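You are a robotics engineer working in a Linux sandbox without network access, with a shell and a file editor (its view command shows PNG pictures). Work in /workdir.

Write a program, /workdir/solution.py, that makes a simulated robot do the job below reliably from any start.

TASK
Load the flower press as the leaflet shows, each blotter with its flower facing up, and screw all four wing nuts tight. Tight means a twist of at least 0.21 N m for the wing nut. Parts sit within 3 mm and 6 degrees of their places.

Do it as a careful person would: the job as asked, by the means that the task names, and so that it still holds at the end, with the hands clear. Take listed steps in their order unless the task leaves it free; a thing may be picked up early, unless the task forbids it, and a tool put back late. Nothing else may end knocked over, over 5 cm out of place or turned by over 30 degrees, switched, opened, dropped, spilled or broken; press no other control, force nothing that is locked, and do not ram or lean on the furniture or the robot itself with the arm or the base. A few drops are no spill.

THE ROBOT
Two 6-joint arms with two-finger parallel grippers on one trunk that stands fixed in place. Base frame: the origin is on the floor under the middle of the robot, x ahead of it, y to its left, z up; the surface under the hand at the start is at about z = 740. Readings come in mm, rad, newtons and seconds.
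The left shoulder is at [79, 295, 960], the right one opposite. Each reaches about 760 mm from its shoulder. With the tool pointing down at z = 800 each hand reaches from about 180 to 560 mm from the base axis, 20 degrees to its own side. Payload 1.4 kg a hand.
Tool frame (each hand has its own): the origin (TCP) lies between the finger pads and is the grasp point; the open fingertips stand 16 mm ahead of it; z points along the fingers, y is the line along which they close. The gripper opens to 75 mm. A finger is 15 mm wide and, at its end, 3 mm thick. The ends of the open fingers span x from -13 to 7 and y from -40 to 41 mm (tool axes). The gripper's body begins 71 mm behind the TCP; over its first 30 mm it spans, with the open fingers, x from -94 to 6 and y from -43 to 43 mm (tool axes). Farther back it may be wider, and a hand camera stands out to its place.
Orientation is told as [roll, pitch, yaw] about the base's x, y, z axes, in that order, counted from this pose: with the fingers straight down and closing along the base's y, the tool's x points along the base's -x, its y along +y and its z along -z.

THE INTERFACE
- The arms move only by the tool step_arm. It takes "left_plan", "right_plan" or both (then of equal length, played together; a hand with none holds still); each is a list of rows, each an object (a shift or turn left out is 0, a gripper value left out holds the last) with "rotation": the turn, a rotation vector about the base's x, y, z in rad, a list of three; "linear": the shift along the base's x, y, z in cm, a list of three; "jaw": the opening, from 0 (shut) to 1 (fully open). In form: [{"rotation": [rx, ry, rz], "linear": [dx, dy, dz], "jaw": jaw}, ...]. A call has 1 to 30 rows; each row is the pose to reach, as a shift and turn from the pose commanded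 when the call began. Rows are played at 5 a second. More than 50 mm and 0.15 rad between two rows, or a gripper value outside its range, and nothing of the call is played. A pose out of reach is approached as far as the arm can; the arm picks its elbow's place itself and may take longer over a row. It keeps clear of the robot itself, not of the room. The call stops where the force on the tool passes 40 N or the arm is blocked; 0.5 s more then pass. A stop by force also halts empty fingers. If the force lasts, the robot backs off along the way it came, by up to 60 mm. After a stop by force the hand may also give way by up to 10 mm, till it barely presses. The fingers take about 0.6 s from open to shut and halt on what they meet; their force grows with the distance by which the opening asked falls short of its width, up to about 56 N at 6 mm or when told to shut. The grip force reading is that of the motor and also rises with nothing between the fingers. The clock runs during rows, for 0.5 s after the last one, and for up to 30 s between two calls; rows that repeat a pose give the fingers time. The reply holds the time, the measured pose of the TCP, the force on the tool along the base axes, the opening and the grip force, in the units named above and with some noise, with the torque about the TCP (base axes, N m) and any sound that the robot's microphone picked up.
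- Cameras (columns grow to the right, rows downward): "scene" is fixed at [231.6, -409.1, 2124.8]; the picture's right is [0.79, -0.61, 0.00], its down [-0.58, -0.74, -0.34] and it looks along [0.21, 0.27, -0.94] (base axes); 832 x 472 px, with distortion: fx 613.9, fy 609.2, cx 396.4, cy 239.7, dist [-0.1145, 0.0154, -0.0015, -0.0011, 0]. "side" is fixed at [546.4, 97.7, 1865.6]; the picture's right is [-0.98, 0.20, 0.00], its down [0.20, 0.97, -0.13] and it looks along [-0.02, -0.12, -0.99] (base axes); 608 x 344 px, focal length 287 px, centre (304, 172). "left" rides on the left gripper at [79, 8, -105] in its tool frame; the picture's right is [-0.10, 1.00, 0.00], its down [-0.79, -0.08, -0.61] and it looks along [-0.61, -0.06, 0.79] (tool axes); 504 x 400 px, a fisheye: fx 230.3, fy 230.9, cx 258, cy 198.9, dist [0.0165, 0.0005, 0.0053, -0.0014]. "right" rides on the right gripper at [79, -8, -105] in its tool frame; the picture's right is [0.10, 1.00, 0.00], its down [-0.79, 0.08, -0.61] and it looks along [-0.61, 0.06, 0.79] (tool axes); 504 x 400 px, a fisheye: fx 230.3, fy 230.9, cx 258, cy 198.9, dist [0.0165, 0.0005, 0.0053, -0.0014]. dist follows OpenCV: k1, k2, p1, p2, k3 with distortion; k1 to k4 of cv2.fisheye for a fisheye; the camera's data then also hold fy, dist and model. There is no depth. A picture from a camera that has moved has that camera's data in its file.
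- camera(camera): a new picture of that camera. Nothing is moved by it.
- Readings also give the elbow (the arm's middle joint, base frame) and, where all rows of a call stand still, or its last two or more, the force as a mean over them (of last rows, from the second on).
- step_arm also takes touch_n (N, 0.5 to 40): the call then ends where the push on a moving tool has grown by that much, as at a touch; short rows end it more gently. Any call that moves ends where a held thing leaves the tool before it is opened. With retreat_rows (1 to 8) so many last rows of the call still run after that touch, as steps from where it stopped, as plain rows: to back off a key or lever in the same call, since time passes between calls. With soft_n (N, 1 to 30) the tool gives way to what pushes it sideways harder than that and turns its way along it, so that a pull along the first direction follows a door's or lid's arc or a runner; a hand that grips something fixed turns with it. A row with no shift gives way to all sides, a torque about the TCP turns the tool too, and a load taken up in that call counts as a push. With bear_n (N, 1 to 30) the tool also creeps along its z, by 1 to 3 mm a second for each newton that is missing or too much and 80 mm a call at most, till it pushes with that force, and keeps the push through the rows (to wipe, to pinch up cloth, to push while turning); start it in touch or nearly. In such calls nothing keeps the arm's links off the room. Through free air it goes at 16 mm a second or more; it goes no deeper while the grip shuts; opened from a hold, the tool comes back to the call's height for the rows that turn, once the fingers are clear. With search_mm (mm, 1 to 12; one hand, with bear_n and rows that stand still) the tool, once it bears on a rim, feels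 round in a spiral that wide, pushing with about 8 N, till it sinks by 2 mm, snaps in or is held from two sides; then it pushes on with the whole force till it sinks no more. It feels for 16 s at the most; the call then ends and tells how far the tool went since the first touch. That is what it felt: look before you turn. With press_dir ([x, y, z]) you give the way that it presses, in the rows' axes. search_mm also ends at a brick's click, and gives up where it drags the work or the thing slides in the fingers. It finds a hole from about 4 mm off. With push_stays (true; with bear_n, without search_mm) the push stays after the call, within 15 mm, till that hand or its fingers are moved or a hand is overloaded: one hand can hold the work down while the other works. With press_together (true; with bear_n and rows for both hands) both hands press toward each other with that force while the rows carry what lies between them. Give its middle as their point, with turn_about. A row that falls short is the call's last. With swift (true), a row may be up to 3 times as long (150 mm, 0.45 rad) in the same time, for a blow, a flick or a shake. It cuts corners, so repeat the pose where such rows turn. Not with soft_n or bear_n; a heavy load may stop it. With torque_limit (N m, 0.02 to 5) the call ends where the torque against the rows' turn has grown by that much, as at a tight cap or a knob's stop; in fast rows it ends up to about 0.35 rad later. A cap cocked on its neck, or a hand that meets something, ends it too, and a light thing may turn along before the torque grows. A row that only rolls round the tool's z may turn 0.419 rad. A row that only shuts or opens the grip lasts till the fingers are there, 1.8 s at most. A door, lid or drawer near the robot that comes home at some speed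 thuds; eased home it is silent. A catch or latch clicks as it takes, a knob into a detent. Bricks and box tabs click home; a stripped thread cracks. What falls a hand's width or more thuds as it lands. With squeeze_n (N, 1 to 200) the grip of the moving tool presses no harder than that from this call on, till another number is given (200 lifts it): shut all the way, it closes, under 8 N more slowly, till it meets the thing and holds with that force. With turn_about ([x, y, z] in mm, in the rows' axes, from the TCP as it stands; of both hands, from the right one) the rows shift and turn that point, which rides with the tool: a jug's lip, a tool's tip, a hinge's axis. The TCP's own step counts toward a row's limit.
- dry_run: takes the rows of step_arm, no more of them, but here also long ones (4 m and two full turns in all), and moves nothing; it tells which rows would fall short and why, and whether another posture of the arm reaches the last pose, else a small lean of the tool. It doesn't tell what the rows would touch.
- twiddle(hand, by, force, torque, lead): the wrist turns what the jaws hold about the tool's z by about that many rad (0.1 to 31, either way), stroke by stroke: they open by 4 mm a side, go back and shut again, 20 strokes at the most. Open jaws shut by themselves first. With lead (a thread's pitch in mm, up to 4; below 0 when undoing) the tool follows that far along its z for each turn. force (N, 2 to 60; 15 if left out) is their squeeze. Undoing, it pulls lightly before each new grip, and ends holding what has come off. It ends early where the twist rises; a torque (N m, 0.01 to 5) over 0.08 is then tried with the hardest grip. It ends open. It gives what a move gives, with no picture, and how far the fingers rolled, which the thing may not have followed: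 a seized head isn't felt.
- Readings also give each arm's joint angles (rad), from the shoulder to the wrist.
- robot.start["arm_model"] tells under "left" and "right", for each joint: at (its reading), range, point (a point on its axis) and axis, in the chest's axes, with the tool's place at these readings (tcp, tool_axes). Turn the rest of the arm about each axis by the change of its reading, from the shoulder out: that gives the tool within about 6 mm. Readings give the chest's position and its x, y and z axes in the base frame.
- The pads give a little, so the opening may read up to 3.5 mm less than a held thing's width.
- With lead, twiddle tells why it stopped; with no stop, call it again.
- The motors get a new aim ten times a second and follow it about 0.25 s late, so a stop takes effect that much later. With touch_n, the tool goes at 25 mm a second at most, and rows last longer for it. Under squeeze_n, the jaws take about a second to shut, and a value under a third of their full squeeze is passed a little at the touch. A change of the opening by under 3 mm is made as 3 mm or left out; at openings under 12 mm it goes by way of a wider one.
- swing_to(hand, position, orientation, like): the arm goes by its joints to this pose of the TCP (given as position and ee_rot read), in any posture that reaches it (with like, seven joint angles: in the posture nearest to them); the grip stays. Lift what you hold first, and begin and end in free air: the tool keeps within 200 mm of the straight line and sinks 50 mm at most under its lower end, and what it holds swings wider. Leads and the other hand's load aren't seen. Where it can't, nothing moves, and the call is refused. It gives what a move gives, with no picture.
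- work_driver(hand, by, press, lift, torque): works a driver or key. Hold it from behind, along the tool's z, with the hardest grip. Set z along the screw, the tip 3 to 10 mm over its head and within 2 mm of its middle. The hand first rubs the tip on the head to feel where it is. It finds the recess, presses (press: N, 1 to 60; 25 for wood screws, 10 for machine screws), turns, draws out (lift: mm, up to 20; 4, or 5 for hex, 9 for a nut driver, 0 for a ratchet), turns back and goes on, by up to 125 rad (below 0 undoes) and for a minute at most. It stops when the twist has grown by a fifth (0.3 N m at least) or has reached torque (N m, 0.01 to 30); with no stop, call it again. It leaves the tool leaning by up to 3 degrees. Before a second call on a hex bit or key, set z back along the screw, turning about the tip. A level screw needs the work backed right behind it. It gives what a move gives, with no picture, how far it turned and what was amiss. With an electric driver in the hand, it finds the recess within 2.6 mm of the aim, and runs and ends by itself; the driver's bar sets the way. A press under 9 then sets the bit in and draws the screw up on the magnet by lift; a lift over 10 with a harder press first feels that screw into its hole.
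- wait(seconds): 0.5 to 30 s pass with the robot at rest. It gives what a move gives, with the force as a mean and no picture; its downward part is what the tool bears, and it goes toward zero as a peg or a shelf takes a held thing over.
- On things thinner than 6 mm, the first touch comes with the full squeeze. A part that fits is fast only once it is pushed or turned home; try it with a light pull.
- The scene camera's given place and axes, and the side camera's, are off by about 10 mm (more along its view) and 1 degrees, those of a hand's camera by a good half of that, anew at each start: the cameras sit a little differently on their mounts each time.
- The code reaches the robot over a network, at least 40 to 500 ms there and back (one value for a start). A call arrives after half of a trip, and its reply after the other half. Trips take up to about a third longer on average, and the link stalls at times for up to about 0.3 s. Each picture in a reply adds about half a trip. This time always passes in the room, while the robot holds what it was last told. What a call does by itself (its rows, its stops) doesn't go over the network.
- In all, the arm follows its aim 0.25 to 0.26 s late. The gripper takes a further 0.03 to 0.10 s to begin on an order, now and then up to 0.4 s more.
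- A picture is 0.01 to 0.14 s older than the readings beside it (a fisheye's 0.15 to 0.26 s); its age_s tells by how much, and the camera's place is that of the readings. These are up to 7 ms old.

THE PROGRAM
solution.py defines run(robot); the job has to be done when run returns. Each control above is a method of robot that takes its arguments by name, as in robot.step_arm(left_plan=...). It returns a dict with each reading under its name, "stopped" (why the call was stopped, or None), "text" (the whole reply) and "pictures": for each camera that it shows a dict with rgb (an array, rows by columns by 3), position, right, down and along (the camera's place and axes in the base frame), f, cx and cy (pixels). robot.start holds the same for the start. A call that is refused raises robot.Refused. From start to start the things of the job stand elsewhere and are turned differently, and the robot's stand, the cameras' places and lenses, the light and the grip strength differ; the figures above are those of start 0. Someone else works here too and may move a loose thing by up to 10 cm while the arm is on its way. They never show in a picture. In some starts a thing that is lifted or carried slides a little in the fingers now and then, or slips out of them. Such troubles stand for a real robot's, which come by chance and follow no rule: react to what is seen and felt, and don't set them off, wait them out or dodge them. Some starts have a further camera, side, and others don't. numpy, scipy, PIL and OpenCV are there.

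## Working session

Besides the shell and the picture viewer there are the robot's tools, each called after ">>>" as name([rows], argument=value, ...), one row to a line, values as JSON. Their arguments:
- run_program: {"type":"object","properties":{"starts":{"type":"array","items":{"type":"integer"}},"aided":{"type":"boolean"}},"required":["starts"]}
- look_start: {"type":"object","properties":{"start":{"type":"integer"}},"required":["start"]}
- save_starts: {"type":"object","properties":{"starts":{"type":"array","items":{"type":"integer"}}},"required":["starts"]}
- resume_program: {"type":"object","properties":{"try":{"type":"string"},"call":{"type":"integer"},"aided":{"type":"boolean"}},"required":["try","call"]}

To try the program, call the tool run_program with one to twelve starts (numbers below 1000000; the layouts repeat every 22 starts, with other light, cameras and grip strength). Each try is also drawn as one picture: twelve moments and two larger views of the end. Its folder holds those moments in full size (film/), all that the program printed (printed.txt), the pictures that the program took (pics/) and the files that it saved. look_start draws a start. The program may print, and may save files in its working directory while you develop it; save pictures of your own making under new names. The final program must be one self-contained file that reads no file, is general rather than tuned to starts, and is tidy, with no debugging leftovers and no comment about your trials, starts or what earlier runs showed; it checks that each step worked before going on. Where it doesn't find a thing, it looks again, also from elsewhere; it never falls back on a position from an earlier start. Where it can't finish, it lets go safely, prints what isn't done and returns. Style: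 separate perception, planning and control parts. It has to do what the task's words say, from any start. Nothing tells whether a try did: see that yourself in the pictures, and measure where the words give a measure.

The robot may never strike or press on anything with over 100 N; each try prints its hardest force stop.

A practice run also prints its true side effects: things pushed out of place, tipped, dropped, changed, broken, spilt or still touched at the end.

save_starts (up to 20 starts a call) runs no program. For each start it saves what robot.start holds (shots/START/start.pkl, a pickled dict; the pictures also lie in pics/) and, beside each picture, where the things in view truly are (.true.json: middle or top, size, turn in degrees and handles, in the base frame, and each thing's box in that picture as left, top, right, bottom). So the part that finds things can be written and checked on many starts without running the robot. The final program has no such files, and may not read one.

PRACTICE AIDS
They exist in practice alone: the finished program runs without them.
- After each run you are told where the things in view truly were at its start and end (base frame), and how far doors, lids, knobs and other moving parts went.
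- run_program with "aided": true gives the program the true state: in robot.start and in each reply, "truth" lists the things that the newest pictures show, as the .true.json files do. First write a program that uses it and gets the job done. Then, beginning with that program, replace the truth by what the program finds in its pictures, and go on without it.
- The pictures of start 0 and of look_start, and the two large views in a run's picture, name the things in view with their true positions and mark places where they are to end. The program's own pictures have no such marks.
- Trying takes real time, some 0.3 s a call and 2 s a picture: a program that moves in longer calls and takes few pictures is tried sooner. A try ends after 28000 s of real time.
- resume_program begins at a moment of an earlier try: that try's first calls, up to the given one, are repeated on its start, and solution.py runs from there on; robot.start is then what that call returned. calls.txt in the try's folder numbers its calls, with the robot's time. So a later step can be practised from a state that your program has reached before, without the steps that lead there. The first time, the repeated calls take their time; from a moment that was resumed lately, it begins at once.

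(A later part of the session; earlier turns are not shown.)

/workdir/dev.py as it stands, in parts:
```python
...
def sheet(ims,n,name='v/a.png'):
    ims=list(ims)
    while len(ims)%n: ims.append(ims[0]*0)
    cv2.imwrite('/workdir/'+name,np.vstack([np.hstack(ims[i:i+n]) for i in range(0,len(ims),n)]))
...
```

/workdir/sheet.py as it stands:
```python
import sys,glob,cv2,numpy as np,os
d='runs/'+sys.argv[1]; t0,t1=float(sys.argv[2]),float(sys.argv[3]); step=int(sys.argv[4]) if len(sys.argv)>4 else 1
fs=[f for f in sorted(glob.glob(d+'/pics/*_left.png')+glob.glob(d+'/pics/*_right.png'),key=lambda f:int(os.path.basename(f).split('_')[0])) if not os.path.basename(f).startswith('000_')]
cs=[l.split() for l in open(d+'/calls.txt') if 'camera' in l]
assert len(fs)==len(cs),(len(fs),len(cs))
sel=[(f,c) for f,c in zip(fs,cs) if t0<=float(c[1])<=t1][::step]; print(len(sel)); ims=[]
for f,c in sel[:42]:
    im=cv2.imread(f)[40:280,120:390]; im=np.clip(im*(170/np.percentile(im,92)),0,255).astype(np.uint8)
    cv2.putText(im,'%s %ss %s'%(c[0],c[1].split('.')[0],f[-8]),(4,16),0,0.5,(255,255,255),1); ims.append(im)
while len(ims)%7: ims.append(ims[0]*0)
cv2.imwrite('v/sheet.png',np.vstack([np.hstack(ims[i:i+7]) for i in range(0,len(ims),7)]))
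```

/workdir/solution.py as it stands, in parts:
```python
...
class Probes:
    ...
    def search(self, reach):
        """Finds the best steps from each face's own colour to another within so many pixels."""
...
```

View /workdir/v/sheet.png

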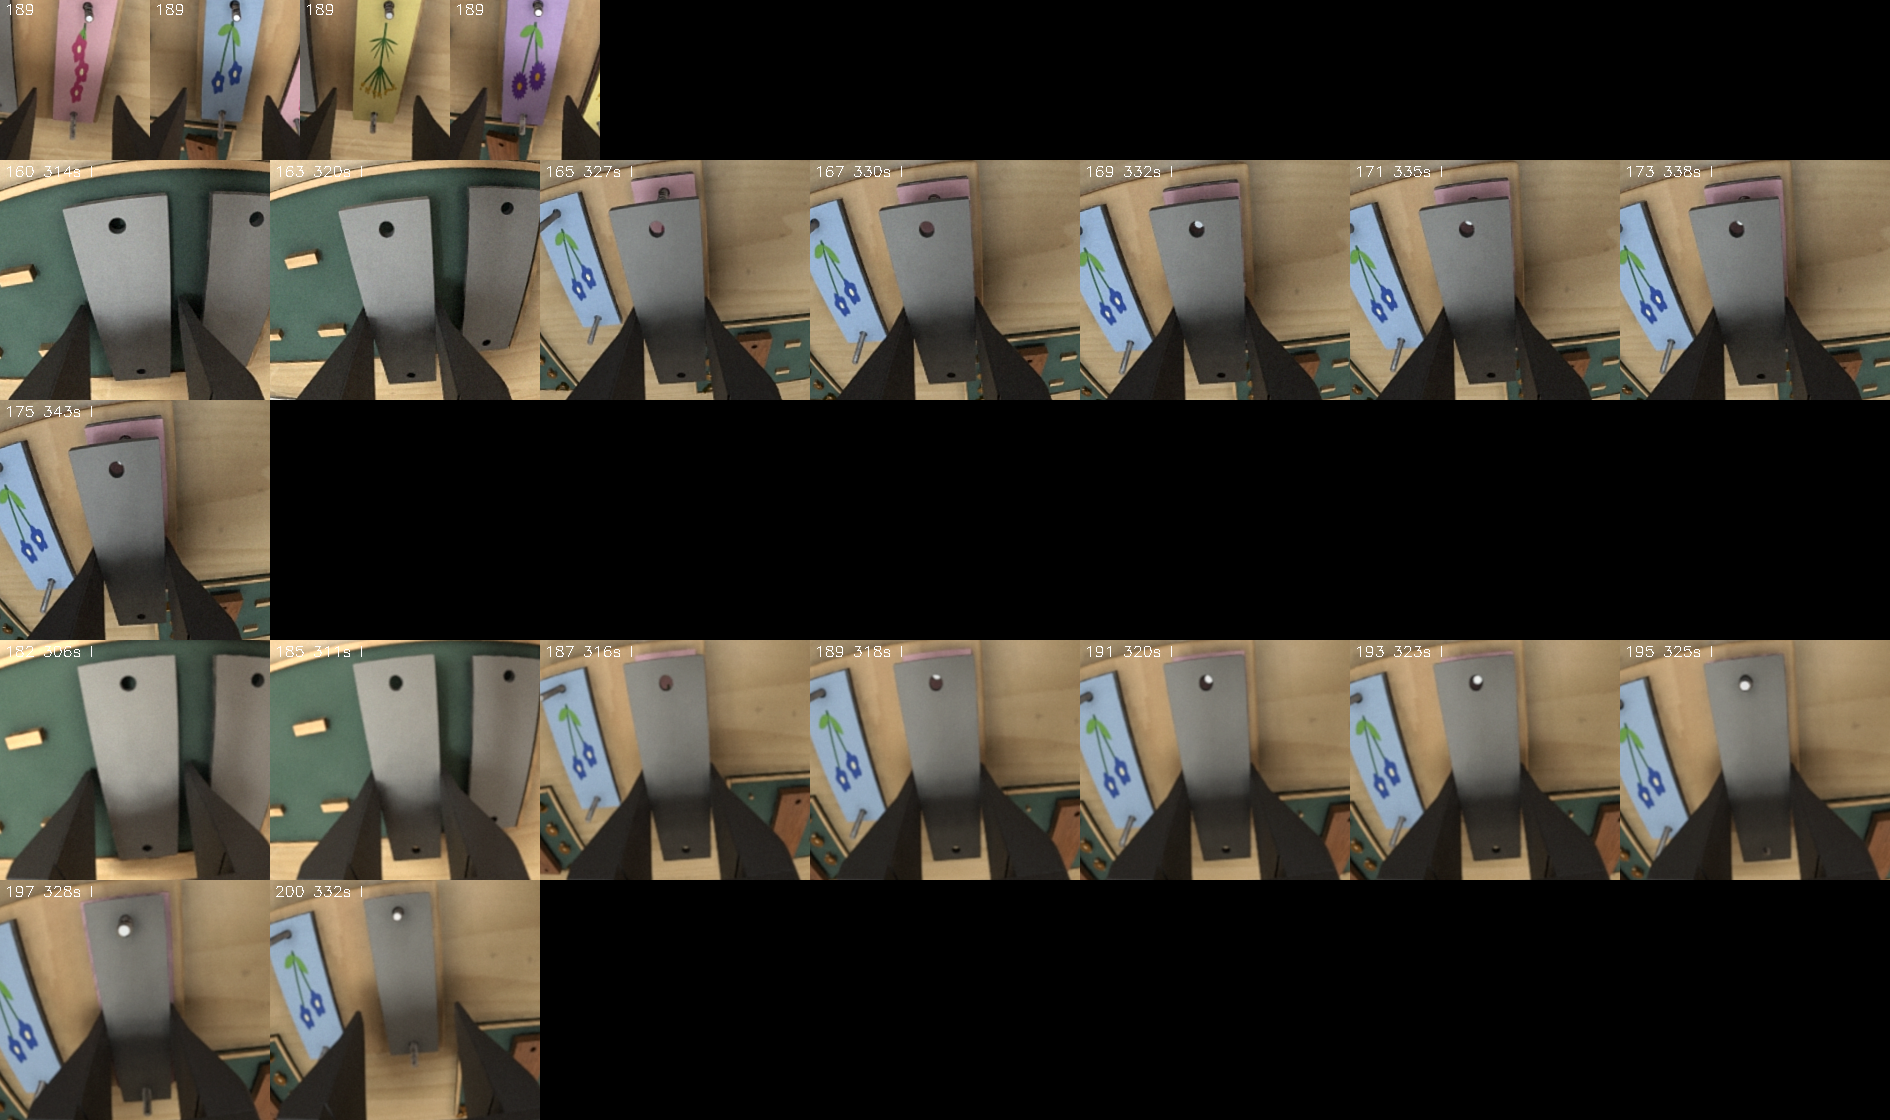

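```bash
cd /workdir && python sheet.py 050_start190 135 160 1; cp v/sheet.png v/s1.png; python sheet.py 050_start190 344 370 1; cp v/sheet.png v/s2.png; python sheet.py 050_start191 138 160 1; cp v/sheet.png v/s3.png; python -c "
import cv2,numpy as np
cv2.imwrite('v/sheet.png',np.vstack([cv2.imread('v/s%d.png'%i)[:480] for i in (1,2,3)]))"; for s in 190 191; do awk '$2>60 && $2<162 {printf "%s:%s%s ",$1,$2,($4=="camera"?"c":"")}' runs/050_start$s/calls.txt; echo; done
```

```text
5
6
5
31:61.0 32:61.1c 33:66.8 34:72.0 35:72.2c 36:75.5 37:75.7c 38:79.6 39:79.8c 40:82.4 41:82.5c 42:85.0 43:90.9 44:94.6 45:94.7c 46:98.7 47:98.8c 48:102.0 49:102.1c 50:104.2 51:106.1 52:107.6 53:109.8 54:110.0c 55:116.5 56:120.4 57:120.6c 58:122.8 59:122.9c 60:125.5 61:127.5 62:127.7c 63:130.2 64:133.1 65:133.2c 66:138.8 67:138.9c 68:141.3 69:141.4c 70:143.5 71:143.6c 72:146.8 73:148.1 74:150.4 75:152.9 76:153.0c 77:158.7 78:158.9c 79:161.2 80:161.4c 
46:65.1 47:69.1 48:69.2c 49:72.5 50:72.6c 51:77.9 52:81.9 53:81.9c 54:85.1 55:85.2c 56:88.4 57:88.4c 58:90.9 59:91.0c 60:93.5 61:99.3 62:102.1 63:102.1c 64:105.0 65:105.1c 66:106.9 67:106.9c 68:108.7 69:110.3 70:111.5 71:113.9 72:113.9c 73:120.3 74:124.0 75:124.1c 76:126.3 77:126.4c 78:128.8 79:130.8 80:130.8c 81:133.2 82:136.0 83:136.0c 84:140.2 85:140.2c 86:142.5 87:142.5c 88:144.5 89:144.6c 90:147.9 91:149.1 92:151.3 93:153.7 94:153.7c 95:159.7 96:159.7c 97:161.9 
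```

View /workdir/v/sheet.png

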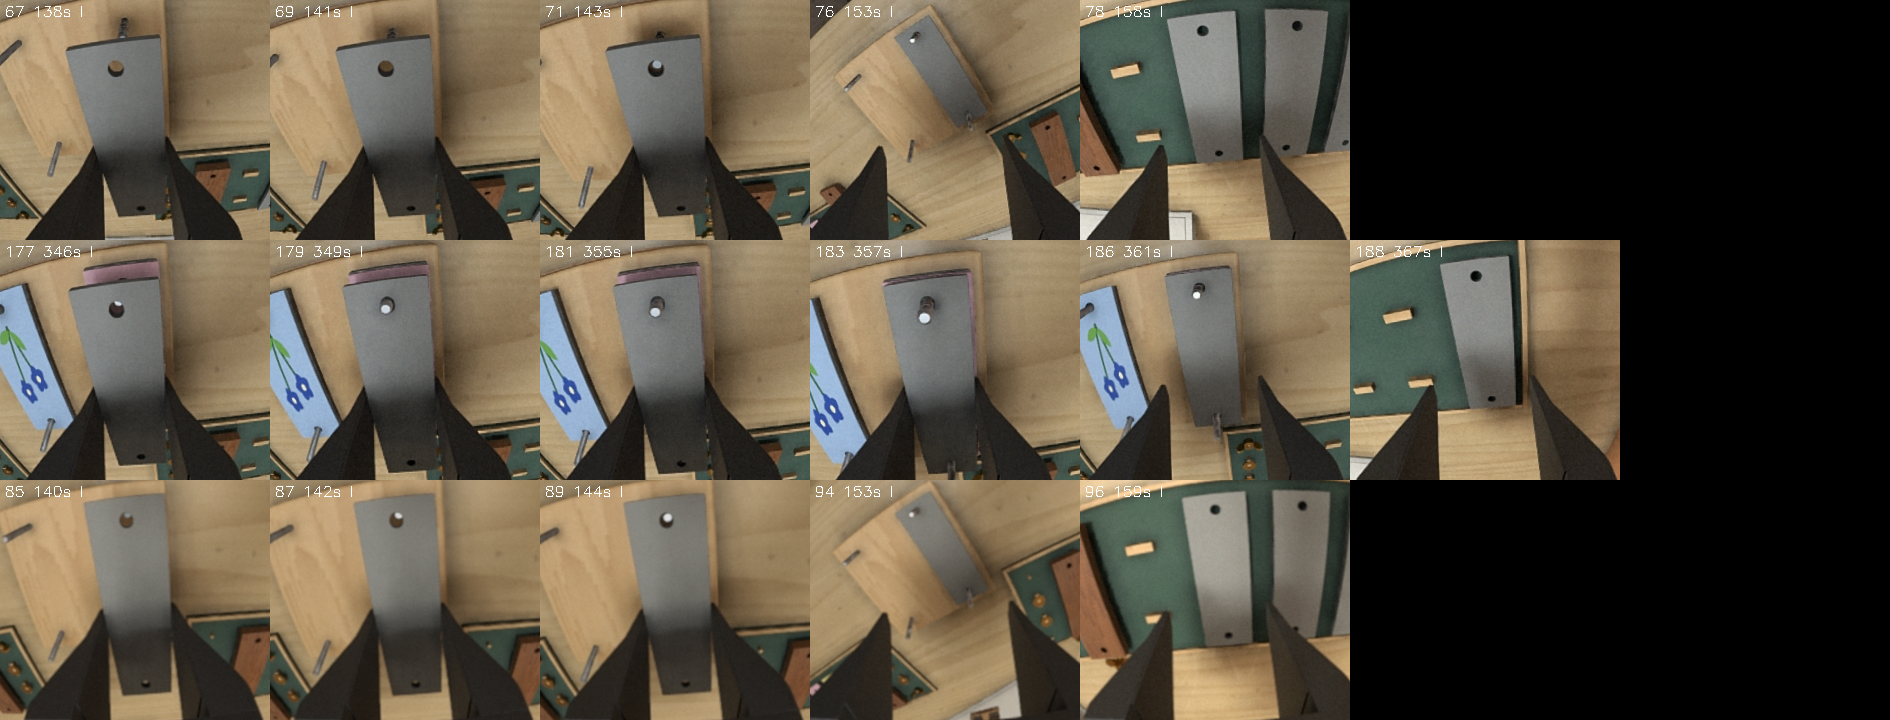

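```bash
cd /workdir && python - <<'E'
import glob,re,numpy as np
for d in sorted(glob.glob('runs/044_start*')+glob.glob('runs/036_start*')):
    L=open(d+'/trace.txt').read().split('\n'); out=[]
    for h in 'lr':
        rows=[(float(m.group(1)),float(m.group(2)),l) for l in L for m in [re.search(r'mv %s .* w([\d.]+) F .* T(-?[\d.]+)'%h,l)] if m]
        free=[t for w,t,l in rows if 'run_down>_sweep' in l and w<36 and '!!' not in l]
        back=[t for w,t,l in rows if 'run_down>_sweep' in l and w>40]
        if free: out.append('%s loose nut %.3f, empty back-stroke %.3f'%(h,np.median(free),np.median(back)))
    print(d[5:],' | '.join(out))
E
cmp solution.py old/solution_050.py && echo "solution.py = tested file"; ls STOP 2>/dev/null
```

```text
036_start137 l loose nut 0.035, empty back-stroke -0.020 | r loose nut 0.040, empty back-stroke -0.020
036_start138 l loose nut 0.030, empty back-stroke -0.010 | r loose nut 0.010, empty back-stroke -0.015
036_start139 l loose nut 0.040, empty back-stroke -0.020 | r loose nut 0.040, empty back-stroke -0.020
036_start140 l loose nut 0.025, empty back-stroke 0.000 | r loose nut 0.045, empty back-stroke -0.020
036_start142 l loose nut 0.030, empty back-stroke -0.015 | r loose nut 0.020, empty back-stroke -0.020
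036_start143 l loose nut 0.030, empty back-stroke -0.020
036_start144 l loose nut 0.040, empty back-stroke -0.015
036_start149 
036_start150 l loose nut 0.045, empty back-stroke -0.015
036_start151 l loose nut 0.040, empty back-stroke -0.010 | r loose nut 0.040, empty back-stroke -0.030
036_start152 
036_start153 l loose nut 0.035, empty back-stroke -0.010 | r loose nut 0.030, empty back-stroke -0.010
044_start154 l loose nut 0.035, empty back-stroke -0.010 | r loose nut 0.040, empty back-stroke -0.010
044_start155 l loose nut 0.040, empty back-stroke -0.015 | r loose nut 0.030, empty back-stroke -0.010
044_start156 l loose nut 0.040, empty back-stroke -0.010 | r loose nut 0.040, empty back-stroke -0.020
044_start157 l loose nut 0.030, empty back-stroke -0.005 | r loose nut 0.025, empty back-stroke -0.010
044_start158 l loose nut 0.020, empty back-stroke -0.030 | r loose nut 0.040, empty back-stroke -0.015
044_start163 l loose nut 0.030, empty back-stroke -0.025 | r loose nut 0.035, empty back-stroke -0.010
044_start167 
044_start168 l loose nut 0.040, empty back-stroke -0.030 | r loose nut 0.040, empty back-stroke -0.020
044_start169 l loose nut 0.050, empty back-stroke -0.020 | r loose nut 0.040, empty back-stroke -0.010
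044_start170 l loose nut 0.050, empty back-stroke -0.015 | r loose nut 0.020, empty back-stroke -0.010
044_start174 l loose nut 0.040, empty back-stroke -0.010
044_start175 l loose nut 0.040, empty back-stroke -0.020 | r loose nut 0.040, empty back-stroke -0.020
solution.py = tested file
```

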